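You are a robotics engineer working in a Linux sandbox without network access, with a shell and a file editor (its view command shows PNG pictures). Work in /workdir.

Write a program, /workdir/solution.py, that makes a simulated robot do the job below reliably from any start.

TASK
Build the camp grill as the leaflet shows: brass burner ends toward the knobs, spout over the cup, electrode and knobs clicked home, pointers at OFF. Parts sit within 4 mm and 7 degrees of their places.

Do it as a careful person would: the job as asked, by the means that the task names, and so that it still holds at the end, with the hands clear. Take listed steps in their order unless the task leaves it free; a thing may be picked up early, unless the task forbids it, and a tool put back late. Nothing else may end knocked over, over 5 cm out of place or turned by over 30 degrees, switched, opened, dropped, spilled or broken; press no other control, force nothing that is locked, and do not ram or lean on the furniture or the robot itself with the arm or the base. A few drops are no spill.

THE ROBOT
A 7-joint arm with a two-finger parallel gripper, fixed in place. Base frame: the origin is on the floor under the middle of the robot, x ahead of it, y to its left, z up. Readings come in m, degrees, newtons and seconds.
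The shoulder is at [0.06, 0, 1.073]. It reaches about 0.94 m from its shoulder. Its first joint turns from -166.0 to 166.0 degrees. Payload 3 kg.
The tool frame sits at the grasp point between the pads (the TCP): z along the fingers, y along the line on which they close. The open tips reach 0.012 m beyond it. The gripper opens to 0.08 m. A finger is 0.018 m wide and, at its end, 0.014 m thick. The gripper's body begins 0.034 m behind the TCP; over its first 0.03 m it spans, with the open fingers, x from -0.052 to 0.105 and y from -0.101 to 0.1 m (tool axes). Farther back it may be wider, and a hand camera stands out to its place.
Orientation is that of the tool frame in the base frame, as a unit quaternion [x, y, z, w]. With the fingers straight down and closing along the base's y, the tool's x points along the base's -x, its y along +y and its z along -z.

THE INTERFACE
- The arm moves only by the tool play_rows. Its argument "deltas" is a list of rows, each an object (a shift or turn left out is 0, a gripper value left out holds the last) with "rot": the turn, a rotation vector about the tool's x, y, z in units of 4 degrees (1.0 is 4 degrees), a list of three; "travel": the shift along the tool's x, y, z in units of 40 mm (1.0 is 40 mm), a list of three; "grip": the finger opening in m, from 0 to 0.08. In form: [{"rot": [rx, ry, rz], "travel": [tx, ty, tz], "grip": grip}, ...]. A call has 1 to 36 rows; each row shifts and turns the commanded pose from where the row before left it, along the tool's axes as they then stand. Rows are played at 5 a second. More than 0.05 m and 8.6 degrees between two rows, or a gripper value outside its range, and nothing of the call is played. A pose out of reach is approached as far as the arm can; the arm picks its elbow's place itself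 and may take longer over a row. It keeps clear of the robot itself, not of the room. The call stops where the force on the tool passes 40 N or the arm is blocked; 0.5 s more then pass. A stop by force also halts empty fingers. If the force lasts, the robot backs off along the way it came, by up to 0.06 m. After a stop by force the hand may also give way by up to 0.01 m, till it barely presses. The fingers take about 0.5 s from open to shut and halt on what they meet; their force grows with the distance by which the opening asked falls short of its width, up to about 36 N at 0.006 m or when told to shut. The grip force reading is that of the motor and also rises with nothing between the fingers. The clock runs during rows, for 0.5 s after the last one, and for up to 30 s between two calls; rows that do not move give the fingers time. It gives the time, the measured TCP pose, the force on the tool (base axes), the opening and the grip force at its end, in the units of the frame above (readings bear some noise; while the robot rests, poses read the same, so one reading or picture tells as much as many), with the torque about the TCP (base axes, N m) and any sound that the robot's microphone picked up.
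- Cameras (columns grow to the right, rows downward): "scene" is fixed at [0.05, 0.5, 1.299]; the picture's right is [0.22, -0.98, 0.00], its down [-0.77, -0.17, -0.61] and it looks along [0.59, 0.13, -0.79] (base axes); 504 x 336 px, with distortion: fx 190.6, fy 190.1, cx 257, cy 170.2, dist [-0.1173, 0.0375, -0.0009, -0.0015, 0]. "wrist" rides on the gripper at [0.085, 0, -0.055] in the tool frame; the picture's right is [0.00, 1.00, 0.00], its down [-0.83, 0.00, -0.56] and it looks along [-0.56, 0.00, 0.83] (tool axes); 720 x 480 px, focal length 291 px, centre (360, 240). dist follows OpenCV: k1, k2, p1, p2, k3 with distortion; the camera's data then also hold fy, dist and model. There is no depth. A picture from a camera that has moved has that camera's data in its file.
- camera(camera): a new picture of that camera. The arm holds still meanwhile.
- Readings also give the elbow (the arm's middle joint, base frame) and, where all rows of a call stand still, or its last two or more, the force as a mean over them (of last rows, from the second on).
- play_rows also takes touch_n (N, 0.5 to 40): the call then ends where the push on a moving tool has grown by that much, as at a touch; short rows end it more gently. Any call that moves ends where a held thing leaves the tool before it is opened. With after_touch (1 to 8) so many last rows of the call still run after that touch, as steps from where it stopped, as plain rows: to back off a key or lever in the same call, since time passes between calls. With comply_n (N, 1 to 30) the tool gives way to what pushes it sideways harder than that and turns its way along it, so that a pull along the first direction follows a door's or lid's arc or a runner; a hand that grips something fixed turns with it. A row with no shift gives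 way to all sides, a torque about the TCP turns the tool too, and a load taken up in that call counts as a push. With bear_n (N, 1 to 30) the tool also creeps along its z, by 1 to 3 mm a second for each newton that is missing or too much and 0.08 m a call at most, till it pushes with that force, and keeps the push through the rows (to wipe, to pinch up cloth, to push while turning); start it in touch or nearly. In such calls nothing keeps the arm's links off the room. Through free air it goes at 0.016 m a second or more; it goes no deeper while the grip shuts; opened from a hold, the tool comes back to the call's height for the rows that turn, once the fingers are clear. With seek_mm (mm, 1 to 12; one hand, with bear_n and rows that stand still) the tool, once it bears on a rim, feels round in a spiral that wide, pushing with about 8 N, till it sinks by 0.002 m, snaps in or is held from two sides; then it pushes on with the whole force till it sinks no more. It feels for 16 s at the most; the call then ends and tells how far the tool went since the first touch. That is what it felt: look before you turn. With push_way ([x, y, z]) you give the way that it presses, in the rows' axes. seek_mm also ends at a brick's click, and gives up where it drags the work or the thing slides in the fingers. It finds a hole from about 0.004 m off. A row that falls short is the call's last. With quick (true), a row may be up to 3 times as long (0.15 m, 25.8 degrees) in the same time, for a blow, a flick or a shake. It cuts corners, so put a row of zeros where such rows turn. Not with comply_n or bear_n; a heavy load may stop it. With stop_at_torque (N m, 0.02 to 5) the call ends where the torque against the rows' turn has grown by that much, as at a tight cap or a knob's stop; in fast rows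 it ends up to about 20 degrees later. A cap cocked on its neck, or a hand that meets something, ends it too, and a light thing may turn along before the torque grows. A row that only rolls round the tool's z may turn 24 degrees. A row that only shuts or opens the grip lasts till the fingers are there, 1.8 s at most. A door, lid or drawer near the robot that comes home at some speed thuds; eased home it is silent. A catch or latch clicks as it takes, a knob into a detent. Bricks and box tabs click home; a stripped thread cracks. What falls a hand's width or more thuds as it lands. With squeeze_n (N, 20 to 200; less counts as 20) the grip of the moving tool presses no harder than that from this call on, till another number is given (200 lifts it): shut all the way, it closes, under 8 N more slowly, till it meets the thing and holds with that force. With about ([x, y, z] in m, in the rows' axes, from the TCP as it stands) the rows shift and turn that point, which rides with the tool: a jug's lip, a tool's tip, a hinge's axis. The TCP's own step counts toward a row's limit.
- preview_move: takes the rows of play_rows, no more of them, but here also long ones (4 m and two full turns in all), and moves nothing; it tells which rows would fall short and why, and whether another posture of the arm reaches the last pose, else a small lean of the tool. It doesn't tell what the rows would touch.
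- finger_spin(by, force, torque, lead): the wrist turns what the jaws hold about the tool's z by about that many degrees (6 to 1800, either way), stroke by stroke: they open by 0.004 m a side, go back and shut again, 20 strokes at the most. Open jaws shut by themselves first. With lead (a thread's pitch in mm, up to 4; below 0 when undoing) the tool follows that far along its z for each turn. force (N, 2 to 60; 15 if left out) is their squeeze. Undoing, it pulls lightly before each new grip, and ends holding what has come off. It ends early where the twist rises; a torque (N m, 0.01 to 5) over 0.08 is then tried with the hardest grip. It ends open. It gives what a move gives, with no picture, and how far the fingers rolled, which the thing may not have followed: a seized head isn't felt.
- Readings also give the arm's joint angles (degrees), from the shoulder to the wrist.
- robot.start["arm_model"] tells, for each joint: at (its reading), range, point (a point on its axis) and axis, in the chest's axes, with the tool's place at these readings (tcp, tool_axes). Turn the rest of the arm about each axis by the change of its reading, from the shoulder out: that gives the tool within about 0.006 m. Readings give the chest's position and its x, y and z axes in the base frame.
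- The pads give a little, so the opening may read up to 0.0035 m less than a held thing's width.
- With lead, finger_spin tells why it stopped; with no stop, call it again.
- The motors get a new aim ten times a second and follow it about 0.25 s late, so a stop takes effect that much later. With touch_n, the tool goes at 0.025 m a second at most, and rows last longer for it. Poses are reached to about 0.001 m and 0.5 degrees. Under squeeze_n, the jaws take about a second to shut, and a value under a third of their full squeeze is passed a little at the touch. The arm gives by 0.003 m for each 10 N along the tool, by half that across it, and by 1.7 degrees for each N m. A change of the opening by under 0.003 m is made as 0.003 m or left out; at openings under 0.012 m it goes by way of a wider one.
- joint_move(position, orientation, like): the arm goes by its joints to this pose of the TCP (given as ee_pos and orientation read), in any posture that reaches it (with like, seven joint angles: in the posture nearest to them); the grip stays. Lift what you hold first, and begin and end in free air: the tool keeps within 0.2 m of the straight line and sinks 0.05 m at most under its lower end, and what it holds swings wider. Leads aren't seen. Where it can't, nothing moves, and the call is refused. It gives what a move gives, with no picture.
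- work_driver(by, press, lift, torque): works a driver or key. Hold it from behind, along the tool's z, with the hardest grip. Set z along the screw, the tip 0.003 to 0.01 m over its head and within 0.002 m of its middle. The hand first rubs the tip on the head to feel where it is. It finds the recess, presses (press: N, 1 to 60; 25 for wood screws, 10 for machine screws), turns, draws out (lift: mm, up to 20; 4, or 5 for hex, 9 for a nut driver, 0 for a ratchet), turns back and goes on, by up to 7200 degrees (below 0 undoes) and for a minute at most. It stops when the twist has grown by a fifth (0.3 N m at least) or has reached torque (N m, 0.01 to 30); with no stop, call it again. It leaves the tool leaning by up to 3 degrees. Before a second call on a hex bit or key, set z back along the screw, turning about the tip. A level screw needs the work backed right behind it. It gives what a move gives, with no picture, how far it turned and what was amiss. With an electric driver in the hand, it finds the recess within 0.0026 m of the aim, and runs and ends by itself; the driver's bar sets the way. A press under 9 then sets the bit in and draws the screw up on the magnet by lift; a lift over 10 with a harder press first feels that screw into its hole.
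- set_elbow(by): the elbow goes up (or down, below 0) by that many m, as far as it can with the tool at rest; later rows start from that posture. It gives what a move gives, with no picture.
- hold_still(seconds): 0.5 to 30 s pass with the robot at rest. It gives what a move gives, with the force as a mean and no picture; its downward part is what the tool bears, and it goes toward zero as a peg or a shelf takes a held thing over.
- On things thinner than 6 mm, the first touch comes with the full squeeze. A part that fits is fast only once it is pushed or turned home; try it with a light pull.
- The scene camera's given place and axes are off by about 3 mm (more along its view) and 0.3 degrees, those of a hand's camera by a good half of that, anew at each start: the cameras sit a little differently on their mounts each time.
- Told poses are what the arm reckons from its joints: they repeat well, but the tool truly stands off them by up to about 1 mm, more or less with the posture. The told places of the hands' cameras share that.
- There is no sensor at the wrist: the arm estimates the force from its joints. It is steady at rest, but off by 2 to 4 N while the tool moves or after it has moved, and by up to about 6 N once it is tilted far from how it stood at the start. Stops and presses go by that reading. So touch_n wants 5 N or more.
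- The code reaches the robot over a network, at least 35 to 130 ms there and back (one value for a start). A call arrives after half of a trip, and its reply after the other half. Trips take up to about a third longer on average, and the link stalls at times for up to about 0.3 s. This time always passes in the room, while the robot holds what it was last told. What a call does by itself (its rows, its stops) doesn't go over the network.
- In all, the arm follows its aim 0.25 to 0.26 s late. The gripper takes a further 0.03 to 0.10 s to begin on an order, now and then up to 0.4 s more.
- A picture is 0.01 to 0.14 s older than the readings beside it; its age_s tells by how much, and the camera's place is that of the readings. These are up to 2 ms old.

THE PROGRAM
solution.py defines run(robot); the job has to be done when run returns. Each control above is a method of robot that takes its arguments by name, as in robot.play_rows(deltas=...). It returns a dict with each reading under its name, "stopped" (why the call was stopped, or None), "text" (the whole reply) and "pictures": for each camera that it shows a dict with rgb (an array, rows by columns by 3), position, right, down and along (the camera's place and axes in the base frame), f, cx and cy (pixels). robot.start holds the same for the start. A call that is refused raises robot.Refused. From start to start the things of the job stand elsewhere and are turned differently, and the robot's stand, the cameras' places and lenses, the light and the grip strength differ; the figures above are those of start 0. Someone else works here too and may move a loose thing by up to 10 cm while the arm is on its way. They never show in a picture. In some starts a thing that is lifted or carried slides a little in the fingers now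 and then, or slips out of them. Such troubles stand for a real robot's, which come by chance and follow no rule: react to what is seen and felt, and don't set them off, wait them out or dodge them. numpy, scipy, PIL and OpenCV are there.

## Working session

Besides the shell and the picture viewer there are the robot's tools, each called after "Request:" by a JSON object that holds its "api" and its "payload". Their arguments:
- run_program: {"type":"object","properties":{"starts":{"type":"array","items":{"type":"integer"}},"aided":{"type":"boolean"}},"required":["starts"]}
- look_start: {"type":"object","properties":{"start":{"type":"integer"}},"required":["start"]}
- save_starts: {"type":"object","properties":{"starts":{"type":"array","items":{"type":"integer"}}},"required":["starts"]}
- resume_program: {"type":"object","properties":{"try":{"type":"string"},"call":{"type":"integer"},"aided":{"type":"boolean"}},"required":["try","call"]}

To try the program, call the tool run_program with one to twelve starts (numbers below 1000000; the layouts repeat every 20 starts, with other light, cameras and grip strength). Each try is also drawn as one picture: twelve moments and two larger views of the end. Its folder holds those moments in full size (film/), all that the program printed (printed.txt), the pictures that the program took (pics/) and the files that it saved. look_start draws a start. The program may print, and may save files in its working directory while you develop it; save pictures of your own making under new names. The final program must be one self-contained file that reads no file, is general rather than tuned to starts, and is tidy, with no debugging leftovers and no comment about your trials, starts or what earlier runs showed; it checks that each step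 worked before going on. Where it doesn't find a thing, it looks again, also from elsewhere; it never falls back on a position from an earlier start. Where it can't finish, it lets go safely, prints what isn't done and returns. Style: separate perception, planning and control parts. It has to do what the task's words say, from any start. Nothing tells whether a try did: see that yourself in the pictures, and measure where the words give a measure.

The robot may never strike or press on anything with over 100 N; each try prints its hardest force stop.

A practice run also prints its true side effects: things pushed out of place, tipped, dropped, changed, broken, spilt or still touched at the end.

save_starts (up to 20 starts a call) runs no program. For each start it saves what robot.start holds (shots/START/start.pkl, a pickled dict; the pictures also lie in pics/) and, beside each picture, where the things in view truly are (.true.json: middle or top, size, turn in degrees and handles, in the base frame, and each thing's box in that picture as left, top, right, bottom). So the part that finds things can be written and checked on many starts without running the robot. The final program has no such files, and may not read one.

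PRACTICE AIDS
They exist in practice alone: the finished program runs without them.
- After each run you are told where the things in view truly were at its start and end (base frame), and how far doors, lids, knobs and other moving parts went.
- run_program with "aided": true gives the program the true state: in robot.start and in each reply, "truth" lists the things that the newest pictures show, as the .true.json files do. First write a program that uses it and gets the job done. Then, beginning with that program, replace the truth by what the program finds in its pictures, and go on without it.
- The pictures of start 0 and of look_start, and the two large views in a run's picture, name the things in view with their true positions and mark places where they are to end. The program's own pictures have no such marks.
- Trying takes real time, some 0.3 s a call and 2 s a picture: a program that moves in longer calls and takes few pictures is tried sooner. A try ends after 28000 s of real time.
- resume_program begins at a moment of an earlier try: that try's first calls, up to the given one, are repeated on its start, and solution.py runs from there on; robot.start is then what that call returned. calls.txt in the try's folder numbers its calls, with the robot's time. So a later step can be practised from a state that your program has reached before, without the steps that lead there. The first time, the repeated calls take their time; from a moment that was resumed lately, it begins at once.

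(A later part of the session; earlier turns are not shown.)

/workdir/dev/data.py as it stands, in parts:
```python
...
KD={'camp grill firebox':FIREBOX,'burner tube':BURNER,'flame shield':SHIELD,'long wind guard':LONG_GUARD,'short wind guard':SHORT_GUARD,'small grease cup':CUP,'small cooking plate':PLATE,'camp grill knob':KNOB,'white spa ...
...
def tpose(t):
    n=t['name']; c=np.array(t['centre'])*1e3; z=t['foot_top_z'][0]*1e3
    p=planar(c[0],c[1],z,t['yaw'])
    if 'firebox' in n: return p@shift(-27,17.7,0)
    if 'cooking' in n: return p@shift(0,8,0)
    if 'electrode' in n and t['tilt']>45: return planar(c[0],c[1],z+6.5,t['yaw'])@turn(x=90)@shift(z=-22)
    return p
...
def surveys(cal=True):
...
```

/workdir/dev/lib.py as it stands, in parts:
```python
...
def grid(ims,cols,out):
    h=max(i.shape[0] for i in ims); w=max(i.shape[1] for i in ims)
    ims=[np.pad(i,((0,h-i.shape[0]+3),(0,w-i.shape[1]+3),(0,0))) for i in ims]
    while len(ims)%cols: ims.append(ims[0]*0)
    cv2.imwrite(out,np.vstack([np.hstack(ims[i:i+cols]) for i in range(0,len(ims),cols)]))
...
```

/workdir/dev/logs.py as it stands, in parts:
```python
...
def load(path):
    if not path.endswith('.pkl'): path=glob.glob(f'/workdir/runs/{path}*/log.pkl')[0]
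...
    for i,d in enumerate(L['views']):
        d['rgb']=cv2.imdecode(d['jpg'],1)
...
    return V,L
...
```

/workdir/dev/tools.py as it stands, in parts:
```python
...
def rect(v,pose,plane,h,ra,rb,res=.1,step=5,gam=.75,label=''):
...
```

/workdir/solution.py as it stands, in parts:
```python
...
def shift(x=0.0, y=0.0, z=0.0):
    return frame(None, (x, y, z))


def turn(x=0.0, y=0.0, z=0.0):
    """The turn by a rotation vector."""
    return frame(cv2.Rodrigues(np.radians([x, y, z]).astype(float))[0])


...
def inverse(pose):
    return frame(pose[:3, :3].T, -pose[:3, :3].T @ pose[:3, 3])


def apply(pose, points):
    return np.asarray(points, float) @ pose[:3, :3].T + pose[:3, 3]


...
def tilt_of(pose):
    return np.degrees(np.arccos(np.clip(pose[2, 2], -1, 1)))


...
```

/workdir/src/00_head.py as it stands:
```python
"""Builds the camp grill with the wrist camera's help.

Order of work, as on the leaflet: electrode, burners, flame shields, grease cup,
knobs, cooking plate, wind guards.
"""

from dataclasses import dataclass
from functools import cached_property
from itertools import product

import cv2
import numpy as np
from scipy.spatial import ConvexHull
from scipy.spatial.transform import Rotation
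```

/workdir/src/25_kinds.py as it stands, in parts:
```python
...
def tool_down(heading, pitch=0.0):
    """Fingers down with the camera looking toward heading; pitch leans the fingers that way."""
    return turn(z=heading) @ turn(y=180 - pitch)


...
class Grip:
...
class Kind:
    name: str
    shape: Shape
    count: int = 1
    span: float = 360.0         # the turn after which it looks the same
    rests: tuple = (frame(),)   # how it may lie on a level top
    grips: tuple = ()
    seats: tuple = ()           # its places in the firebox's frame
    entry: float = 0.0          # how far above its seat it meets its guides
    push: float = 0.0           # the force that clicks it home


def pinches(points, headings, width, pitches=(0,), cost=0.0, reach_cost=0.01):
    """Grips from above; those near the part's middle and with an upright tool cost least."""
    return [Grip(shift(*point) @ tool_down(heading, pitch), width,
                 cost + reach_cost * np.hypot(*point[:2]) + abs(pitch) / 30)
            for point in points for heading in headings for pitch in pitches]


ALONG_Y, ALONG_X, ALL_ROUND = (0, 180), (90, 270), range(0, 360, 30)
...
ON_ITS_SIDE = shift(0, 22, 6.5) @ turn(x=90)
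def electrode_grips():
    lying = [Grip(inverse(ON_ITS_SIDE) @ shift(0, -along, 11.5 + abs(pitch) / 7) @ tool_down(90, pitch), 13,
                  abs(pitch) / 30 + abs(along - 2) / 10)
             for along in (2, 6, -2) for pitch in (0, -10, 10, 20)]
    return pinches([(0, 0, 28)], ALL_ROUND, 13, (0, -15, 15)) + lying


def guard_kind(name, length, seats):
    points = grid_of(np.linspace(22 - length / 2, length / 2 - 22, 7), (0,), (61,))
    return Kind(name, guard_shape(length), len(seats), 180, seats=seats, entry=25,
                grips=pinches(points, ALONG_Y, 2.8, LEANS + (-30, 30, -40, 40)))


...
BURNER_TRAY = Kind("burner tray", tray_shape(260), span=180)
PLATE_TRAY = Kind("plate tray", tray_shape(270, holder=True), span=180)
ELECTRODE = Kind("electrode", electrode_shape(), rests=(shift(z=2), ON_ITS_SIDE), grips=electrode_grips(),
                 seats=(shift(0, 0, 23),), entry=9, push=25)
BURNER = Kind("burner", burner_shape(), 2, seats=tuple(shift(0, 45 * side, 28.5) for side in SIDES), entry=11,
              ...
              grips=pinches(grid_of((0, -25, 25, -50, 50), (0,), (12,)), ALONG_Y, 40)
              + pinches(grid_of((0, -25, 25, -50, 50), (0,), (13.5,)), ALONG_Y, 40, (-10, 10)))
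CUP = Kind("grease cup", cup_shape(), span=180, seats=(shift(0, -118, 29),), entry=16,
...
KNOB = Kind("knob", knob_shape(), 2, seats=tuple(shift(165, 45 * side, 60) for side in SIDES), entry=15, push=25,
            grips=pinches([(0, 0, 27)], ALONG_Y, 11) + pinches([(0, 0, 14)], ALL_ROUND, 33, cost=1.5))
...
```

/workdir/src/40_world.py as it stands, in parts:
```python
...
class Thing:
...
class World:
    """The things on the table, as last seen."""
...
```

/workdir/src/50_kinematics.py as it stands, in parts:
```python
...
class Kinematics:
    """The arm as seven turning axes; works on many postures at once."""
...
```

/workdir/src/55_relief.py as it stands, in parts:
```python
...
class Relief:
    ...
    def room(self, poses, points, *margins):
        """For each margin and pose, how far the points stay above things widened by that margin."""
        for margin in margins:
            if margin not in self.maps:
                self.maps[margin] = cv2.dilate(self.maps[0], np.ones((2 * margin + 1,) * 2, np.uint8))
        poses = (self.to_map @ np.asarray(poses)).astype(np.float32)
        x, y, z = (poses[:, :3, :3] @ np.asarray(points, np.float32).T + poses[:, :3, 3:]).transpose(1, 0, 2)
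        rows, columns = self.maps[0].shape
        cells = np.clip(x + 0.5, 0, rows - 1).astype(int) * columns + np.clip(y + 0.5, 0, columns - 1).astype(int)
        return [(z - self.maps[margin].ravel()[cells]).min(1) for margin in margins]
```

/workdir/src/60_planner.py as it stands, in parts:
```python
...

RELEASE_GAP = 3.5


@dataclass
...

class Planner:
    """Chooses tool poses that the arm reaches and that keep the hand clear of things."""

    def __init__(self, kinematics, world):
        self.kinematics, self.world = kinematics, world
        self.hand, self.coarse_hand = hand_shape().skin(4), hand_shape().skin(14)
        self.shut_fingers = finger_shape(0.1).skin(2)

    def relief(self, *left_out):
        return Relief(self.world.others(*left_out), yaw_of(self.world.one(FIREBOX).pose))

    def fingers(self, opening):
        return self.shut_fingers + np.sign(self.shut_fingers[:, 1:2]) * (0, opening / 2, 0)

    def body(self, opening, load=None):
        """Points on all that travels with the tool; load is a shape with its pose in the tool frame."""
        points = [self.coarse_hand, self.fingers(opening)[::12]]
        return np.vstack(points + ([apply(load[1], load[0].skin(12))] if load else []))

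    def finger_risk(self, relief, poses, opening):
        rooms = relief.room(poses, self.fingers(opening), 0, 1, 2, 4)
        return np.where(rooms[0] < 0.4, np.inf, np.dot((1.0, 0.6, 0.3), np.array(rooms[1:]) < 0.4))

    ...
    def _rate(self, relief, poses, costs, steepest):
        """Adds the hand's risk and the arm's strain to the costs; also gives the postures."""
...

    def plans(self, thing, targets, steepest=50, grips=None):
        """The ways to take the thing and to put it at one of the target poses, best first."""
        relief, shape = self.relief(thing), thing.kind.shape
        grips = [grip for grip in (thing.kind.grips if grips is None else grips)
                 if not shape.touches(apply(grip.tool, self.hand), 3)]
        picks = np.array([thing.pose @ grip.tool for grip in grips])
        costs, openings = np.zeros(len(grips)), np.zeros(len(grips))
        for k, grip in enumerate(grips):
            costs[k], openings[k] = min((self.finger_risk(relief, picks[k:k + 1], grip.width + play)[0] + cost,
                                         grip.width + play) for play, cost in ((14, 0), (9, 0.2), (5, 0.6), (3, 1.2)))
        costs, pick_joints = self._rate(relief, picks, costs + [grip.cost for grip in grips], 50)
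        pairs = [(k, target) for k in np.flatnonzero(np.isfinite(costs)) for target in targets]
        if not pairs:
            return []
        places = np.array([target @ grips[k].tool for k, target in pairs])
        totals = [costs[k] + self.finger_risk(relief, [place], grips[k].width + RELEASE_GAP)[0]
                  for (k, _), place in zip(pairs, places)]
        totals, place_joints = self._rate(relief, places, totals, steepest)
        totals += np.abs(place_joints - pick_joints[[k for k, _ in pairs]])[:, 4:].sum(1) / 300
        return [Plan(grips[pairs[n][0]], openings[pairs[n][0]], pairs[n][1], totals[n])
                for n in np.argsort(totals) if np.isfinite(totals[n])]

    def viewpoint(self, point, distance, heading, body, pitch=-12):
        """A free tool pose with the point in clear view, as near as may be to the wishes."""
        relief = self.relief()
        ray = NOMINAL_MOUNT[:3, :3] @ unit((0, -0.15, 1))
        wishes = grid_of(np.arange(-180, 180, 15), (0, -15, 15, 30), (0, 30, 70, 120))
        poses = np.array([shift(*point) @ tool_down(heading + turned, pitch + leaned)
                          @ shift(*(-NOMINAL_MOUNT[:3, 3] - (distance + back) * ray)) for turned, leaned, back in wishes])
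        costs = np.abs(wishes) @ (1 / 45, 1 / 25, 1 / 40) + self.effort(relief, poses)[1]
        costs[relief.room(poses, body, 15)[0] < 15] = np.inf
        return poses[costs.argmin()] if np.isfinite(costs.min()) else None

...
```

```bash
cd /workdir; cat dev/spy.py dev/e4.py dev/build.py dev/lib.py dev/logs.py dev/data.py; cat tmp/t7.py tmp/t5.py
```

```text
import pickle, time
class Spy:
    """development only: logs calls, pictures and truth"""
    def __init__(s,robot):
        s.r=robot; s.start=robot.start; s.Refused=robot.Refused; s.calls=[]; s.truth=robot.start.get('truth'); s.views=[]; s.notes=[]
    def __getattr__(s,name):
        f=getattr(s.r,name)
        def call(**kw):
            rep=f(**kw)
            if rep.get('truth'): s.truth=rep['truth']
            s.calls.append((name,kw,{k:v for k,v in rep.items() if k!='pictures'}))
            return rep
        return call
    def save(s):
        pickle.dump(dict(views=s.views,calls=s.calls,notes=s.notes,start={k:v for k,v in s.start.items() if k!='pictures'}),open('log.pkl','wb'))
_look=Arm.look
def _spy_look(self):
    v=_look(self); s=self.robot
    v.index=len(s.views)
    s.views.append(dict(jpg=cv2.imencode('.png',v.rgb)[1],f=v.focal,cx=v.centre[0]+.5,cy=v.centre[1]+.5,tool=v.tool.copy(),opening=v.opening,mount=v.lens.mount.copy(),white=v.lens.white.copy(),truth=s.truth,joints=self.joints,call=len(s.calls)))
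    return v
Arm.look=_spy_look
def camera_at(position,heading,pitch):
    t=tool_down(heading,pitch); return shift(*(np.array(position)-t[:3,:3]@NOMINAL_MOUNT[:3,3]))@t
def run(robot):
    robot=Spy(robot); a=Arm(robot)
    if a.pose[2,3]<1050: a.follow([raised(a.pose,1050-a.pose[2,3])])
    order=[(12,400),(12,570),(45,570),(78,570),(78,400),(45,400)]
    for az,r in order:
        p=camera_at((60+r*np.cos(np.radians(az)),r*np.sin(np.radians(az)),1080),az,-15)
        a.follow([p]); a.look()
    fb=[t for t in robot.truth if 'firebox' in t['name']][0]
    c=np.array(fb['centre'])*1e3
    for h in (-45,45,135,215):
        d=np.array([np.cos(np.radians(h)),np.sin(np.radians(h)),0])
        p=camera_at(c-d*70+[0,0,215],h,-12)
        a.follow([blend(a.pose,p,.5),p]); a.look()
    robot.save()
import glob,sys
# build.py [extra files...]  -> solution.py
parts=[open(f).read().rstrip('\n') for f in sorted(glob.glob('/workdir/src/*.py'))]+[open(f).read().rstrip('\n') for f in sys.argv[1:]]
open('/workdir/solution.py','w').write('\n\n\n'.join(parts)+'\n')
import glob,pickle,json,sys,time
def _load(g,upto='99'):
    for f in sorted(glob.glob('/workdir/src/*.py')):
        if f.split('/')[-1][:2]<=upto: exec(compile(open(f).read(),f,'exec'),g)
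_load(globals())
def grid(ims,cols,out):
    h=max(i.shape[0] for i in ims); w=max(i.shape[1] for i in ims)
    ims=[np.pad(i,((0,h-i.shape[0]+3),(0,w-i.shape[1]+3),(0,0))) for i in ims]
    while len(ims)%cols: ims.append(ims[0]*0)
    cv2.imwrite(out,np.vstack([np.hstack(ims[i:i+cols]) for i in range(0,len(ims),cols)]))
np.set_printoptions(precision=2,suppress=True,linewidth=170)
from lib import *
def load(path):
    if not path.endswith('.pkl'): path=glob.glob(f'/workdir/runs/{path}*/log.pkl')[0]
    L=pickle.load(open(path,'rb')); V=[]; lens=Lens(); lens.mount=L['views'][-1]['mount']; lens.white=L['views'][-1].get('white',lens.white)
    for i,d in enumerate(L['views']):
        d['rgb']=cv2.imdecode(d['jpg'],1)
        v=View(d,d['tool'],d['opening'],lens); v.truth=d['truth']; v.index=i; v.joints=d['joints']; v.call=d['call']; V.append(v)
    return V,L
def show(V,cols=3,sc=.9,out='/workdir/tmp/a.png',crop=None):
    ims=[]
    for v in V:
        im=np.clip(v.rgb*v.gain,0,255)[...,::-1]
        im=(255*(im/255.)**.8).astype(np.uint8)[::-1,::-1]
        if crop: im=im[crop[1]:crop[3],crop[0]:crop[2]]
        im=cv2.resize(im,None,fx=sc,fy=sc,interpolation=cv2.INTER_CUBIC if sc>1 else cv2.INTER_AREA).copy()
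        cv2.putText(im,str(v.index),(5,20),0,.6,(0,255,255),2); ims.append(im)
    grid(ims,cols,out)
if __name__=='__main__':
    V,L=load(sys.argv[1]); idx=[]
    for a in sys.argv[5:]: idx+= list(range(int(a.split(':')[0]),int(a.split(':')[1]))) if ':' in a else [int(a)]
    show([V[i] for i in idx if i<len(V)],int(sys.argv[2]),float(sys.argv[3]),crop=None if sys.argv[4]=='-' else list(map(int,sys.argv[4].split(','))))
from logs import *; import tools
KD={'camp grill firebox':FIREBOX,'burner tube':BURNER,'flame shield':SHIELD,'long wind guard':LONG_GUARD,'short wind guard':SHORT_GUARD,'small grease cup':CUP,'small cooking plate':PLATE,'camp grill knob':KNOB,'white spark electrode':ELECTRODE,'camp grill leaflet':LEAFLET,'burner tray':BURNER_TRAY,'camp grill plate tray':PLATE_TRAY}
SH={n:k.shape for n,k in KD.items()}
def tpose(t):
    n=t['name']; c=np.array(t['centre'])*1e3; z=t['foot_top_z'][0]*1e3
    p=planar(c[0],c[1],z,t['yaw'])
    if 'firebox' in n: return p@shift(-27,17.7,0)
    if 'cooking' in n: return p@shift(0,8,0)
    if 'electrode' in n and t['tilt']>45: return planar(c[0],c[1],z+6.5,t['yaw'])@turn(x=90)@shift(z=-22)
    return p
def truth_of(V):
    T={}
    for v in V:
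        for t in v.truth: T[(t['name'],tuple(np.round(t['centre'],2)))]=t
    return [(t['name'],tpose(t)) for t in T.values()]
def surveys(cal=True):
    C=pickle.load(open('/workdir/tmp/cal.pkl','rb'))
    for d,(m,p) in C.items():
        V,L=load('/workdir/'+d+'/log.pkl')
        g=grid_of(np.arange(-200,950,15),np.arange(-200,950,15),[740]); r=np.hypot(g[:,0]-60,g[:,1]); az=np.degrees(np.arctan2(g[:,1],g[:,0]-60))
        V[0].lens.white=table_white(V[:6],g[(r>400)&(r<750)&(az>5)&(az<85)])
        if cal: V[0].lens.mount=m
        yield d[5:],V,truth_of(V)
import sys; sys.path.insert(0,'dev')
from data import *
cv2.setNumThreads(1)
st=pickle.load(open('shots/0/start.pkl','rb')); K=Kinematics(st['arm_model'],st['chest position'])
def targets(kind,pose): return [pose@turn(z=a) for a in (range(0,360,30) if kind is ELECTRODE else range(0,360,int(kind.span)))]
for d,V,T in list(surveys())[int(sys.argv[1])::2]:
    W=World(); W.things=[Thing(KD[n],p) for n,p in T]; P=Planner(K,W); out=[]; t0=time.time()
    for kind in ORDER:
        for _ in kind.seats:
            best=None
            if kind is ELECTRODE and tilt_of(W.one(kind).pose)>45:
                t=W.one(kind); pl=P.plans(t,[p for x,y in POSTS for p in targets(kind,W.one(FIREBOX).pose@shift(x,y,73))],95)
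                out.append('park '+('%.1f o%.0f h%.0f t%.0f'%(pl[0].cost,pl[0].opening,heading_of(pl[0].target@pl[0].grip.tool),180-tilt_of(pl[0].target@pl[0].grip.tool)) if pl else 'NONE'))
                t.pose=pl[0].target if pl else W.one(FIREBOX).pose@shift(95,78,73)
            opts=[(pl[0].cost,i,t,s,pl[0]) for i,(t,s) in enumerate(product(W.loose(kind),W.free_seats(kind))) for pl in [P.plans(t,targets(kind,W.seat_pose(kind,s)))] if pl]
            if opts:
                c,_,t,s,pl=min(opts); g=pl.grip.tool; out.append(f'{kind.name[:3]} {c:.1f}'+(f' x{g[0,3]:.0f}' if abs(g[0,3])>1 else '')+(f' p{180-tilt_of(g):.0f}' if tilt_of(g)<179 else ''))
            else: t=W.loose(kind)[0]; s=W.free_seats(kind)[0]; out.append(kind.name[:3]+' NONE')
            t.seat=s; t.pose=W.seat_pose(kind,s)
    print(d[-2:],'%.0fs'%(time.time()-t0),'|'.join(out),flush=True)
import sys; sys.path.insert(0,'dev')
from data import *
cv2.setNumThreads(1)
D=list(surveys())
for d,V,T in D[int(sys.argv[1])::2]:
    V=V[:6]; oth=[]; out=[]; t0=time.time(); P={}
    big=Overview(V,(400,380),620,4.0)
    def do(ov,k,floor,n=6,C=None):
        C=C or candidates(ov,k,floor,oth,n); tr=[p for nm,p in T if KD[nm] is k]; o=''
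        for i,(q,p) in enumerate(C[:k.count+1]):
            e=min((np.linalg.norm(apply(p,k.shape.middle)-apply(t,k.shape.middle)),abs((wrap(yaw_of(p)-yaw_of(t))+k.span/2)%k.span-k.span/2) if k is not ELECTRODE else np.degrees(np.arccos(p[:3,2]@t[:3,2]))) for t in tr)
            ok=e[0]<4 and e[1]<6
            o+=('' if i<k.count else '/')+f'{q*100:.0f}'+('' if ok==(i<k.count) else f'!!({e[0]:.0f},{e[1]:.0f})')+' '
            if i<k.count: oth.append((k.shape,p)); P[k]=p
        out.append(k.name[:2]+k.name[-2:]+' '+o)
    for k in (FIREBOX,LEAFLET): do(big,k,740,4)
    A=candidates(big,PLATE_TRAY,740,oth,4); B=candidates(big,BURNER_TRAY,740,oth,4)
    a,b=max(((a,b) for a in A for b in B if not overlap(PLATE_TRAY.shape,a[1],b[1])),key=lambda ab:ab[0][0]+ab[1][0])
    do(big,PLATE_TRAY,0,C=[a]); do(big,BURNER_TRAY,0,C=[b])
    for k in (PLATE_TRAY,BURNER_TRAY):
        if P[k][:2,1]@P[k][:2,3]<0: P[k][:]=P[k]@turn(z=180)
    t1=time.time()
    ov=Overview(V,P[PLATE_TRAY][:3,3],300,2.0)
    do(ov,LONG_GUARD,0,C=ranked(V,LONG_GUARD,[P[PLATE_TRAY]@shift(0,142,4)],oth))
    for k in (PLATE,CUP,KNOB,ELECTRODE): do(ov,k,744)
    ov=Overview(V,P[BURNER_TRAY][:3,3],300,2.0)
    do(ov,SHORT_GUARD,0,C=ranked(V,SHORT_GUARD,[P[BURNER_TRAY]@shift(-20,142,4),P[BURNER_TRAY]@shift(20,105,4)],oth))
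    for k in (SHIELD,BURNER): do(ov,k,744,8)
    print(d[-7:],'%.0f+%.0fs'%(t1-t0,time.time()-t1),'|'.join(out),flush=True)
```

View /workdir/start0/pics/000_scene.png

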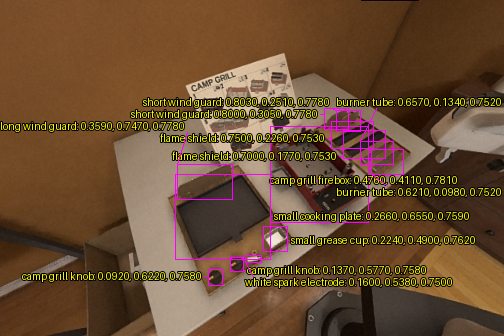

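```bash
cd /workdir; python3 dev/logs.py 009_start20 3 0.7 - 0:10; cat dev/tools.py | head -50
```

```text
from lib import *
def told_tool(d):
    cam=frame(Rotation.from_matrix(np.array([d['right'],d['down'],d['along']]).T).as_matrix(),np.array(d['position'])*1e3)
    return cam@inverse(NOMINAL_MOUNT)
def load_views(path,mount=None):
    L=pickle.load(open(path,'rb'))
    mount=Lens()
    off=np.mean([told_tool(d)[:3,3]-d['p']*1e3 for d in L],0)
    V=[View(d,shift(*-off)@told_tool(d),d['w']*1e3,mount) for d in L]
    for v,d in zip(V,L): v.truth=d.get('truth'); v.tag=d.get('tag')
    return V
def draw(view,items,sc=2,crop=None,flip=True,gam=.75,others=()):
    im=np.clip(view.rgb*view.gain,0,255)[...,::-1]
    im=cv2.resize((255*(im/255.)**gam).astype(np.uint8),None,fx=sc,fy=sc,interpolation=cv2.INTER_CUBIC)
    allp=[]
    for shape,pose in items:
        pts,pix,n,_=visible_edges(view,shape,pose,others)
        if not len(pts): continue
        off,st=nearest_edges(view,pix,n,2.5); allp.append(pix)
        for p,o,s in zip(pix,off,st):
            col=(0,255,0) if abs(o)<1 and s>3 else (0,0,255)
            cv2.circle(im,tuple(np.round(((p+.5)*sc-.5)*16).astype(int)),16,col,-1,cv2.LINE_AA,4)
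    if crop is not None and allp:
        c=np.vstack(allp); c=((c.min(0)+c.max(0))/2*sc).astype(int)
        im=np.pad(im,((crop,crop),(crop,crop),(0,0)))[c[1]+crop//2:c[1]+crop//2+crop,c[0]+crop//2:c[0]+crop//2+crop]
    return np.ascontiguousarray(im[::-1,::-1] if flip else im)
def triang(V,shape,pose,reach=3,others=(),ids=None):
    """per edge offsets"""
    rows={}
    for v in V:
        pts,pix,n,idx=visible_edges(v,shape,pose,others,reach)
        if not len(pts): continue
        _,a,o,w=match_edges(v,shape,pose,reach,others); a=a@pose[:3,:3]
        for k,i in enumerate(idx):
            if i<len(shape.points): rows.setdefault(shape.edge_ids[i],[]).append((i,a[k,:3],o[k],w[k]))
    for e in sorted(rows):
        if ids is not None and e not in ids: continue
        I,A,o,w=map(np.array,zip(*rows[e])); P=shape.points[shape.edge_ids==e]; T=shape.tangents[shape.edge_ids==e]
        circ=np.ptp(T,axis=0).max()>.5; c=P.mean(0)
        if circ: A=np.c_[A,(A*unit(shape.points[I]-c)).sum(1)]
        S=np.ones(A.shape[1])*2
        st=robust_solve(A,o,w,S,np.zeros(len(S)),reach*.5); st=robust_solve(A,o-A@st,w,S,np.zeros(len(S)),.7)+st
        inl=((abs(o-A@st)<.7)*w).sum()/len(o)
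        print(f'{e:3d}','circ' if circ else 'line',c,('r=%.2f'%np.linalg.norm(P[0]-c) if circ else 'xyz'[abs(T[0]).argmax()]),'->',c+st[:3],('r=%.2f'%(np.linalg.norm(P[0]-c)+st[3]) if circ else ''),f'n={len(o)} inl={inl:.2f}')
def rect(v,pose,plane,h,ra,rb,res=.1,step=5,gam=.75,label=''):
    a=np.arange(ra[0],ra[1],res); b=np.arange(rb[1],rb[0],-res)
    A,B=np.meshgrid(a,b); H=np.full_like(A,h)
    P=np.stack({'z':(A,B,H),'y':(A,H,B),'x':(H,A,B)}[plane],-1)
    vs=v if isinstance(v,list) else [v]
    st=[]
```

View /workdir/tmp/a.png

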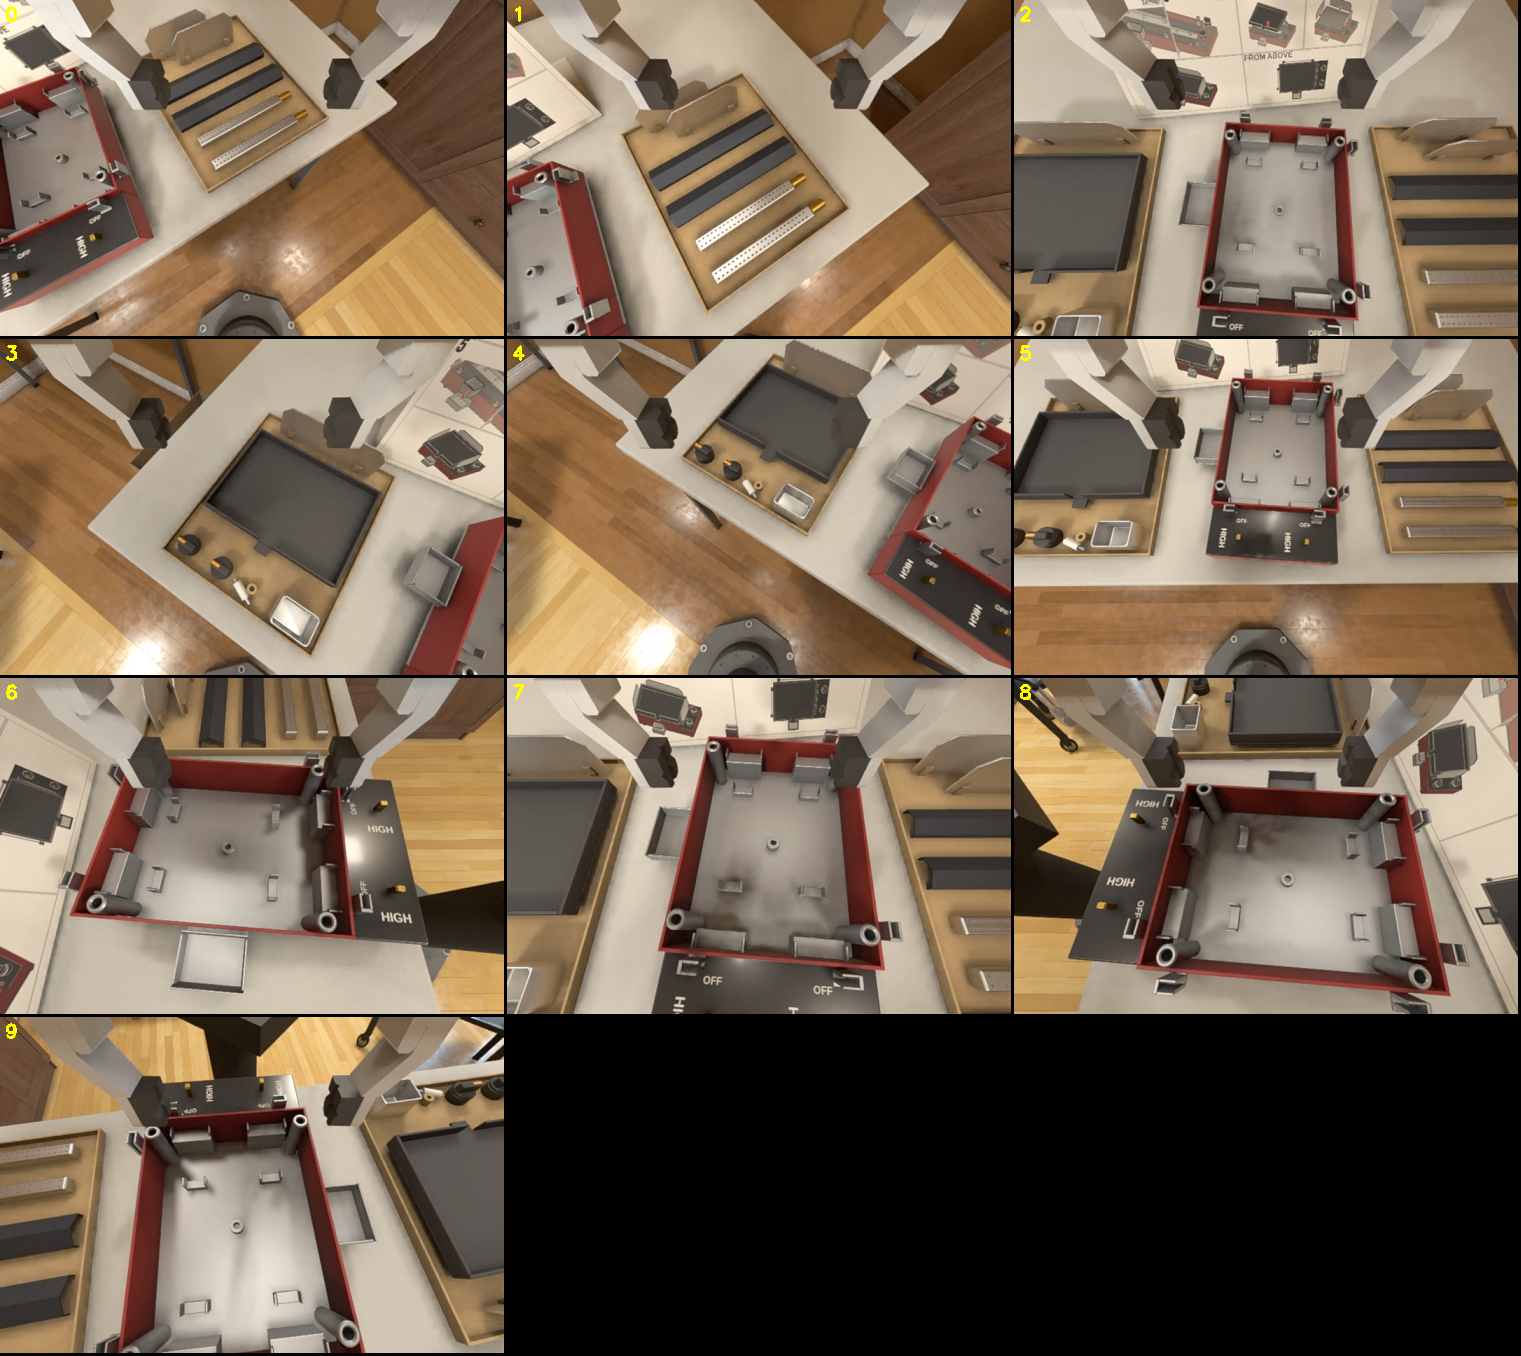

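```bash
cd /workdir; cat > tmp/t8.py <<'E'
import sys; sys.path.insert(0,'dev')
from data import *
cv2.setNumThreads(1)
st=pickle.load(open('shots/0/start.pkl','rb')); K=Kinematics(st['arm_model'],st['chest position'])
ims=[]
for d,V,T in surveys():
    W=World(); W.things=[Thing(KD[n],p) for n,p in T]; P=Planner(K,W)
    t=W.one(ELECTRODE)
    if tilt_of(t.pose)<45: continue
    tr=W.one(PLATE_TRAY).pose
    if tr[:2,1]@tr[:2,3]<0: tr[:]=tr@turn(z=180)
    rel=P.relief(t); loc=inverse(tr)@t.pose
    print(d,'mid',apply(loc,(0,0,22)),'axis',loc[:3,2],'knobs',[apply(inverse(tr),k.pose[:3,3])[:2] for k in W.all(KNOB)])
    for g in ELECTRODE.grips[-12:]:
        p=t.pose@g.tool
        print('  ',[('%.1f'%rel.room([p],P.fingers(o),0)[0][0]) for o in (27,22,18,16)],'hand %.1f'%rel.room([p],P.hand,2)[0][0],end='\n' if ELECTRODE.grips.index(g)%4==3 else '')
    ims.append(tools.rect(V[4],tr,'z',10,(-100,100),(-175,-75),res=.4,step=20))
grid(ims,2,'tmp/a.png')
E
python3 tmp/t8.py; sed -n 50,80p dev/tools.py; python3 - <<'E'
import json,glob
for s in range(20):
    try: T=json.load(open(glob.glob(f'/workdir/shots/{s}/pics/*scene*.true.json')[0]))
    except Exception as e: print(s,e); continue
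    T=T if isinstance(T,list) else T.get('things',T)
    for t in T:
        if 'electrode' in t['name']: print(s,t['centre'],t['yaw'],t['tilt'])
E
```

```text
009_start20 mid [   8.49 -145.66   10.5 ] axis [ 0.92 -0.39  0.  ] knobs [array([ -99.7 , -135.06]), array([ -36.06, -135.06])]
   ['-9.5', '-9.5', '-9.5', '-9.5'] hand 14.7   ['-9.0', '-8.7', '-8.7', '-8.7'] hand 12.6   ['-9.5', '-9.5', '-9.5', '-9.5'] hand 4.4   ['-9.1', '-9.1', '-9.1', '-9.1'] hand 3.0
   ['-9.5', '-9.5', '-9.5', '-9.5'] hand 14.7   ['-9.5', '-9.5', '-9.5', '-9.5'] hand 12.6   ['-9.5', '-9.5', '-9.5', '-9.5'] hand 8.2   ['-9.1', '-9.1', '-9.1', '-9.1'] hand 3.0
   ['-9.5', '-9.5', '-9.5', '-9.5'] hand 14.7   ['-8.5', '-8.5', '-8.5', '-8.5'] hand 12.6   ['-9.5', '-9.5', '-9.5', '-9.5'] hand 3.5   ['-9.1', '-9.1', '-9.1', '-9.1'] hand -8.0
009_start24 mid [   2.83 -131.52    9.5 ] axis [-0.19 -0.98  0.  ] knobs [array([ -88.39, -123.74]), array([ -36.06, -135.06])]
   ['-26.5', '-26.5', '-26.5', '-26.5'] hand 17.5   ['-25.1', '-25.0', '-24.9', '-24.3'] hand 15.1   ['-26.5', '-26.5', '-26.5', '-26.5'] hand 16.0   ['-26.1', '-26.1', '-26.1', '-26.1'] hand 15.6
   ['-26.5', '-26.5', '-26.5', '-26.5'] hand 17.5   ['-25.7', '-25.6', '-25.9', '-25.2'] hand 15.1   ['-26.5', '-26.5', '-26.5', '-26.5'] hand 17.0   ['-26.1', '-26.1', '-26.1', '-26.1'] hand 17.4
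   ['-26.5', '-26.5', '-26.5', '-26.5'] hand 17.5   ['-24.5', '-24.3', '-24.3', '-23.7'] hand 15.1   ['-26.5', '-26.5', '-26.5', '-22.3'] hand 15.1   ['-26.1', '-26.1', '-26.1', '-18.3'] hand 13.6
009_start27 mid [   2.83 -120.21    9.5 ] axis [-0.97 -0.22  0.  ] knobs [array([-101.82, -125.87]), array([ -42.43, -124.45])]
   ['-10.5', '-10.5', '-10.5', '-10.5'] hand 14.5   ['-9.0', '-10.5', '-10.5', '-9.0'] hand 9.3   ['-7.9', '-7.9', '-7.9', '-7.9'] hand 5.6   ['-5.5', '-5.5', '-5.5', '-5.5'] hand -11.9
   ['0.5', '0.5', '0.5', '0.5'] hand 14.5   ['0.5', '0.5', '0.5', '0.5'] hand 9.3   ['0.5', '0.5', '0.5', '0.5'] hand 6.3   ['-4.0', '-4.0', '-4.0', '-4.0'] hand -10.6
   ['-10.5', '-10.5', '-10.5', '-10.5'] hand 14.5   ['-10.5', '-10.5', '-10.5', '-10.5'] hand 9.3   ['-8.7', '-8.7', '-8.5', '-8.5'] hand 4.9   ['-7.0', '-6.6', '-6.7', '-6.7'] hand -13.2
010_start15 mid [  34.65 -109.6     9.5 ] axis [0.97 0.22 0.  ] knobs [array([-100.41, -134.35]), array([ -36.06, -135.06])]
   ['0.5', '0.5', '0.5', '0.5'] hand 8.7   ['0.5', '0.5', '0.5', '0.5'] hand 12.9   ['0.5', '0.5', '0.5', '0.5'] hand 5.8   ['-7.5', '-7.5', '-6.4', '-6.4'] hand -7.6
   ['0.5', '0.5', '0.5', '0.5'] hand 8.7   ['0.5', '0.5', '0.5', '0.5'] hand 11.8   ['-10.0', '-8.5', '-8.5', '-8.5'] hand 5.8   ['-15.6', '-15.4', '-14.6', '-13.2'] hand -5.8
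   ['0.5', '0.5', '0.5', '0.5'] hand 8.7   ['0.5', '0.5', '0.5', '0.5'] hand 13.4   ['-7.4', '-7.4', '-7.4', '-7.4'] hand 5.2   ['-4.5', '-4.5', '-4.0', '-4.5'] hand -6.1
010_start2 mid [  29.86 -153.28   10.5 ] axis [-0.97  0.22  0.  ] knobs [array([ -99.24, -134.76]), array([ -35.59, -134.46])]
   ['-9.5', '-9.5', '-9.5', '-9.5'] hand 9.7   ['-7.4', '-8.5', '-8.5', '-8.5'] hand 6.8   ['-9.5', '-9.5', '-9.5', '-9.5'] hand 5.9   ['-9.1', '-9.1', '-9.1', '-9.1'] hand -12.2
   ['-9.5', '-9.5', '-9.5', '-9.5'] hand 18.7   ['-7.9', '-8.5', '-8.5', '-8.5'] hand 6.8   ['-9.5', '-9.5', '-9.5', '-9.5'] hand 5.9   ['-9.1', '-9.1', '-9.1', '-9.1'] hand -12.2
   ['-9.5', '-9.5', '-9.5', '-9.5'] hand 9.7   ['-6.6', '-7.9', '-8.5', '-8.5'] hand 6.8   ['-8.5', '-8.5', '-8.5', '-8.5'] hand 10.1   ['-3.1', '-8.1', '-8.1', '-8.1'] hand -9.3
010_start9 mid [   8.77 -145.84    9.5 ] axis [ 0.86 -0.52  0.  ] knobs [array([ -99.96, -135.45]), array([ -36.31, -135.15])]
   ['-10.5', '-10.5', '-10.5', '-10.5'] hand 13.7   ['-10.2', '-10.2', '-10.2', '-10.2'] hand 11.6   ['-10.5', '-10.5', '-10.5', '-10.5'] hand 5.8   ['-10.1', '-10.1', '-10.1', '-10.1'] hand 2.0
   ['-10.5', '-10.5', '-10.5', '-10.5'] hand 8.7   ['-10.5', '-10.5', '-10.5', '-10.5'] hand 11.6   ['-10.0', '-10.1', '-10.2', '-10.2'] hand 5.8   ['-10.1', '-10.1', '-10.1', '-10.1'] hand 2.0
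   ['-10.5', '-10.5', '-10.5', '-10.5'] hand 14.5   ['-9.5', '-9.5', '-9.4', '-9.4'] hand 11.6   ['-10.2', '-10.5', '-10.5', '-10.5'] hand 7.2   ['-10.1', '-10.1', '-10.1', '-10.1'] hand 2.0
    st=[]
    for w in vs:
        px=w.project(apply(pose,P))
        if len(vs)>1 and not w.shows(apply(pose,P[::20,::20].reshape(-1,3))).all(): continue
        st.append(cv2.remap(np.clip(w.rgb*w.gain,0,255)[...,::-1].astype('f4'),px.astype('f4'),None,cv2.INTER_CUBIC))
    im=(255*(np.clip(np.median(st,0),0,255)/255.)**gam).astype(np.uint8).copy(); ov=im.copy()
    for g in np.arange(np.ceil(ra[0]/step)*step,ra[1],step):
        x=int(round((g-ra[0])/res)); cv2.line(ov,(x,0),(x,im.shape[0]),(0,255,0),1)
    for g in np.arange(np.ceil(rb[0]/step)*step,rb[1],step):
        y=int(round((rb[1]-g)/res)); cv2.line(ov,(0,y),(im.shape[1],y),(0,255,0),1)
    im=cv2.addWeighted(im,.7,ov,.3,0)
    k=1 if step/res>35 else 2
    for g in np.arange(np.ceil(ra[0]/step/k)*step*k,ra[1],step*k): cv2.putText(im,f'{g:g}',(int((g-ra[0])/res)-8,12),0,.42,(0,255,255),1)
    for g in np.arange(np.ceil(rb[0]/step/k)*step*k,rb[1],step*k): cv2.putText(im,f'{g:g}',(0,int((rb[1]-g)/res)+4),0,.42,(0,255,255),1)
    cv2.putText(im,f'{label} {plane}={h}',(40,im.shape[0]-8),0,.5,(255,255,0),1)
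    return im
def best(V,pose,pt,direction,k=0):
    """view that sees pt best from the given local direction"""
    w=apply(pose,pt); sc=[]
    for v in V:
        d=v.camera[:3,3]-w; ok=v.shows(w+np.array([[0,0,0],[8,8,0],[-8,-8,0],[8,-8,0],[-8,8,0.]])).all()
        sc.append(ok*max(0,unit(d)@pose[:3,:3]@unit(direction))**4/np.linalg.norm(d))
    return V[np.argsort(sc)[::-1][k]]
def get16():
    V=load_views('runs/004_start16/log.pkl'); S=firebox_shape()
    pose=calibrate(V[:30],S,planar(334.7,368.8,740,-45.64))
    return V,S,pose
0 [0.16, 0.538, 0.75] 22.0 90
1 [0.147, 0.521, 0.75] -145.0 90
2 [0.064, 0.412, 0.75] -147.0 90
3 [0.141, 0.573, 0.768] -45.0 0
4 [0.097, 0.481, 0.75] -56.0 90
5 [0.117, 0.486, 0.751] 70.0 90
6 [0.176, 0.467, 0.768] -45.0 0
7 [0.246, 0.489, 0.75] -122.0 90
8 [0.105, 0.397, 0.768] -45.0 0
9 [0.095, 0.463, 0.75] 15.0 90
10 [0.155, 0.466, 0.75] -157.0 90
11 [0.105, 0.419, 0.75] -34.0 90
12 [-0.001, 0.503, 0.768] -45.0 0
14 [0.039, 0.562, 0.75] 28.0 90
15 [0.17, 0.58, 0.75] 58.0 90
16 [0.052, 0.488, 0.75] -5.0 90
17 [0.035, 0.467, 0.768] -45.0 0
19 [0.018, 0.516, 0.75] 92.0 90
```

View /workdir/tmp/a.png

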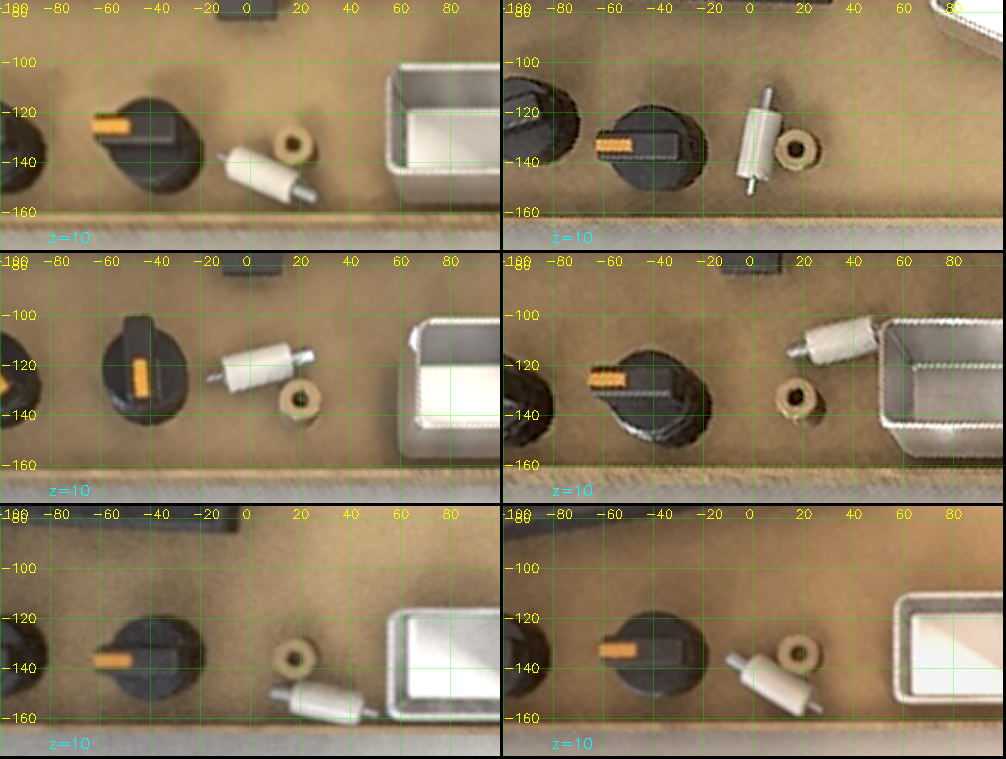

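```bash
cd /workdir; python3 - <<'E'
import re
def sub(f,a,b,n=1):
    s=open(f).read(); assert s.count(a)>=1,(f,a); open(f,'w').write(s.replace(a,b) if n==0 else s.replace(a,b,n))
sub('src/00_head.py','from scipy.spatial import ConvexHull','from scipy.ndimage import minimum_filter\nfrom scipy.spatial import ConvexHull')
sub('src/25_kinds.py',"    grips: tuple = ()\n","    grips: tuple = ()\n    presses: tuple = ()         # where the fingertips may rest on it to slide it\n")
sub('src/25_kinds.py','''def guard_kind(''','''def electrode_presses():
    return [Grip(inverse(ON_ITS_SIDE) @ shift(0, -along, 12 + FINGER_TIP) @ tool_down(heading), 6, abs(along) / 10)
            for along in (0, -7, 7) for heading in ALONG_X]


def guard_kind(''')
sub('src/25_kinds.py',"grips=electrode_grips(),\n                 seats","grips=electrode_grips(),\n                 presses=electrode_presses(), seats")
sub('src/25_kinds.py',"(13.5,)), ALONG_Y, 40, (-10, 10)))","(13.5,)), ALONG_Y, 40, (-10, 10)),\n              presses=pinches([(0, 0, 19 + FINGER_TIP)], ALONG_X, 60, (0, -10, 10, -20, 20)))")
s=open('src/60_planner.py').read()
a=s.index('    def plans('); b=s.index('        pairs = [')
s=s[:a]+'''    def usable(self, thing, grips):
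        """The grips that keep the hand off the thing itself and come from above as it now lies."""
        return [grip for grip in grips if (thing.pose @ grip.tool)[2, 2] < -0.7
                and not thing.kind.shape.touches(apply(grip.tool, self.hand), 3)]

    def plans(self, thing, targets, steepest=50, relief=None):
        """The ways to take the thing and to put it at one of the target poses, best first."""
        relief, grips = relief or self.relief(thing), self.usable(thing, thing.kind.grips)
        if not grips:
            return []
        picks = np.array([thing.pose @ grip.tool for grip in grips])
        options = np.array([[self.finger_risk(relief, [pick], grip.width + play)[0] + cost
                             for play, cost in FINGER_PLAY.items()] for grip, pick in zip(grips, picks)])
        openings = np.array(list(FINGER_PLAY))[options.argmin(1)] + [grip.width for grip in grips]
        costs, pick_joints = self._rate(relief, picks, options.min(1) + [grip.cost for grip in grips], 50)
'''+s[b:]
s=s.replace('RELEASE_GAP = 3.5\n','RELEASE_GAP = 3.5\nFINGER_PLAY = {14: 0.0, 9: 0.2, 5: 0.6, 3: 1.2}     # spare opening before a grip, and its cost\n')
s=s.replace('''    def viewpoint(''','''    def slide(self, thing, targets, steepest=50):
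        """For a hemmed-in thing: where to press on it, and its way to a place where it can be gripped."""
        relief, shape = self.relief(thing), thing.kind.shape
        presses = self.usable(thing, thing.kind.presses)
        steps = np.arange(-30, 31) * np.clip(np.ptp(shape.hull, axis=0).max() / 25, 2, 3.5)
        turns = np.arange(-90, 91, 10)
        size = (len(turns), len(steps), len(steps))
        poses = np.repeat([shift(*thing.middle) @ turn(z=angle) @ shift(*-thing.middle) @ thing.pose
                           for angle in turns], len(steps) ** 2, axis=0)
        poses[:, :2, 3] += np.tile(grid_of(steps, steps), (len(turns), 1))
        skin = shape.skin(np.ptp(shape.hull, axis=0).max() / 16) + 2 * thing.pose[2, :3]
        rubbing = np.dot((60, 6, 1), np.array(relief.room(poses, skin, 0, 1, 4)) < 0)
        start, ways = tuple(np.array(size) // 2), []
        for press in sorted(presses, key=lambda press: press.cost):
            near = (rubbing < 60) | (np.linalg.norm(poses[:, :3, 3] - thing.pose[:3, 3], axis=1) < 6)
            toll = np.full(len(poses), np.inf)
            clear = relief.room(poses[near] @ press.tool, self.body(press.width), 2)[0] > 0.3
            toll[near] = np.where(clear, 1 + rubbing[near], np.inf)
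            toll = toll.reshape(size) + np.abs(turns)[:, None, None] / 90
            if not np.isfinite(toll[start] + self._rate(relief, (thing.pose @ press.tool)[None], [0.0], 50)[0][0]):
                continue
            distance = spread(toll, start)
            reached = np.flatnonzero(np.isfinite(distance))
            total = distance.ravel()[reached] + self._cramp(relief, thing, poses[reached])
            for end in reached[np.argsort(total)[:40:8]]:
                if self.plans(Thing(thing.kind, poses[end]), targets, steepest, relief):
                    way = trace_back(distance, np.unravel_index(end, size))
                    ways.append((total[reached == end][0], press, [poses[np.ravel_multi_index(k, size)] for k in way]))
                    break
            if len(ways) > 1:
                break
        return min(ways, key=lambda way: way[0])[1:] if ways else None

    def _cramp(self, relief, thing, poses):
        """For each pose of the thing, how little room its easiest grips would have."""
        best = np.full(len(poses), np.inf)
        for grip in sorted(self.usable(thing, thing.kind.grips), key=lambda grip: grip.cost)[:3]:
            rooms = relief.room(poses @ grip.tool, self.body(grip.width + 5), 1, 3, 6, 10)
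            best = np.minimum(best, np.dot((1000, 40, 15, 5), np.array(rooms) < 0.3))
        return best

    def viewpoint(''')
s=s.replace('''class Planner:''','''def spread(toll, start):
    """The least sum of tolls from the start to each cell of a grid."""
    distance = np.full(toll.shape, np.inf)
    distance[start] = 0
    for _ in range(max(toll.shape)):
        distance = np.minimum(distance, minimum_filter(distance, 3) + toll)
        for axis in range(toll.ndim):
            distance = np.minimum(distance, minimum_filter(distance, np.eye(toll.ndim, dtype=int)[axis] * 2 + 1) + 0.7 * toll)
    return distance


def trace_back(distance, end):
    """The cells from the start to the end."""
    way = [np.array(end)]
    while distance[tuple(way[0])] > 0:
        near = np.clip(way[0] + grid_of(*[(-1, 0, 1)] * distance.ndim).astype(int), 0, np.array(distance.shape) - 1)
        way.insert(0, near[distance[tuple(near.T)].argmin()])
    return way


class Planner:''')
open('src/60_planner.py','w').write(s)
s=open('src/55_relief.py').read()
a=s.index('        poses = (self.to_map @ np.asarray(poses))')
s=s[:a]+'''        poses, points = (self.to_map @ np.reshape(poses, (-1, 4, 4))).astype(np.float32), np.float32(points).T
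        rows, columns = self.maps[0].shape
        rooms = []
        for some in np.array_split(poses, len(poses) * points.shape[1] // 200000 + 1):
            x, y, z = (some[:, :3, :3] @ points + some[:, :3, 3:]).transpose(1, 0, 2)
            cells = np.clip(x + 0.5, 0, rows - 1).astype(int) * columns + np.clip(y + 0.5, 0, columns - 1).astype(int)
            rooms.append([(z - self.maps[margin].ravel()[cells]).min(1) for margin in margins])
        return np.hstack(rooms)
'''
open('src/55_relief.py','w').write(s)
E
cat > dev/ed.py <<'E'
def sub(f,a,b,n=1):
    f='/workdir/src/'+f if '/' not in f else f
    s=open(f).read(); assert s.count(a)>=1,(f,a); open(f,'w').write(s.replace(a,b) if n==0 else s.replace(a,b,n))
E
cat >> dev/data.py <<'E'
def layout(s):
    T={}
    for k in (s,s+20,s+40):
        for f in glob.glob(f'/workdir/shots/{k}/pics/*.true.json'):
            J=json.load(open(f)); J=J if isinstance(J,list) else J.get('things',J)
            for t in J: T[(t['name'],tuple(np.round(t['centre'],2)))]=t
    W=World(); W.things=[Thing(KD[t['name']],tpose(t)) for t in T.values() if t['name'] in KD]
    for k in (PLATE_TRAY,BURNER_TRAY):
        if W.one(k) and W.one(k).pose[:2,1]@W.one(k).pose[:2,3]<0: W.one(k).pose=W.one(k).pose@turn(z=180)
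    return W
E
cat > tmp/t9.py <<'E'
import sys; sys.path.insert(0,'dev')
from data import *
cv2.setNumThreads(1)
st=pickle.load(open('shots/0/start.pkl','rb')); K=Kinematics(st['arm_model'],st['chest position'])
for s in range(20):
    W=layout(s); print(s,[(k.name,len(W.all(k))) for k in KD.values() if len(W.all(k))!=k.count])
E
python3 tmp/t9.py; python3 -c "
import json;J=json.load(open('/workdir/shots/1/pics/000_scene.true.json'));print(J[:2] if isinstance(J,list) else J)" | cut -c1-900; grep -c "" runs/009_start20/calls.txt; ls runs/009_start20
```

```text
0 [('leaflet', 0), ('burner tray', 0)]
1 [('leaflet', 0), ('plate tray', 0)]
2 []
3 [('leaflet', 0), ('burner tray', 0)]
4 []
5 [('leaflet', 0), ('burner tray', 0), ('plate tray', 0)]
6 [('leaflet', 0), ('burner tray', 0)]
7 [('leaflet', 0), ('burner tray', 0)]
8 [('leaflet', 0), ('plate tray', 0)]
9 []
10 [('leaflet', 0), ('burner tray', 0), ('plate tray', 0)]
11 [('leaflet', 0), ('plate tray', 0)]
12 [('burner tray', 0)]
13 [('electrode', 0), ('burner tray', 0), ('plate tray', 0)]
14 [('leaflet', 0), ('burner tray', 0)]
15 [('leaflet', 0), ('burner tray', 0)]
16 [('plate tray', 0)]
17 []
18 [('electrode', 0), ('leaflet', 0), ('plate tray', 0)]
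19 [('plate tray', 0)]
{'time_s': 0.0, 'things': [{'name': 'camp grill firebox', 'centre': [0.445, 0.368, 0.781], 'size': [0.326, 0.248, 0.082], 'yaw': -47.0, 'tilt': 0, 'foot_top_z': [0.74, 0.822], 'box': [278, 158, 360, 238]}, {'name': 'burner tube', 'centre': [0.585, 0.062, 0.752], 'size': [0.2, 0.02, 0.016], 'yaw': -45.0, 'tilt': 0, 'foot_top_z': [0.744, 0.76], 'box': [367, 160, 387, 187]}, {'name': 'flame shield', 'centre': [0.665, 0.141, 0.753], 'size': [0.231, 0.04, 0.019], 'yaw': -45.0, 'tilt': 0, 'foot_top_z': [0.744, 0.763], 'box': [343, 145, 370, 175]}, {'name': 'burner tube', 'centre': [0.622, 0.098, 0.752], 'size': [0.2, 0.02, 0.016], 'yaw': -45.0, 'tilt': 0, 'foot_top_z': [0.744, 0.76], 'box': [357, 154, 377, 181]}, {'name': 'flame shield', 'centre': [0.714, 0.191, 0.753], 'size': [0.231, 0.04, 0.019], 'yaw': -45.0, 'tilt': 0, 'foot_top_z': [0.744, 0.763], 'box': [330, 139, 357, 167]}, {'name': '
31
calls.txt
film
film.png
log.pkl
pics
printed.txt
solution.py
```

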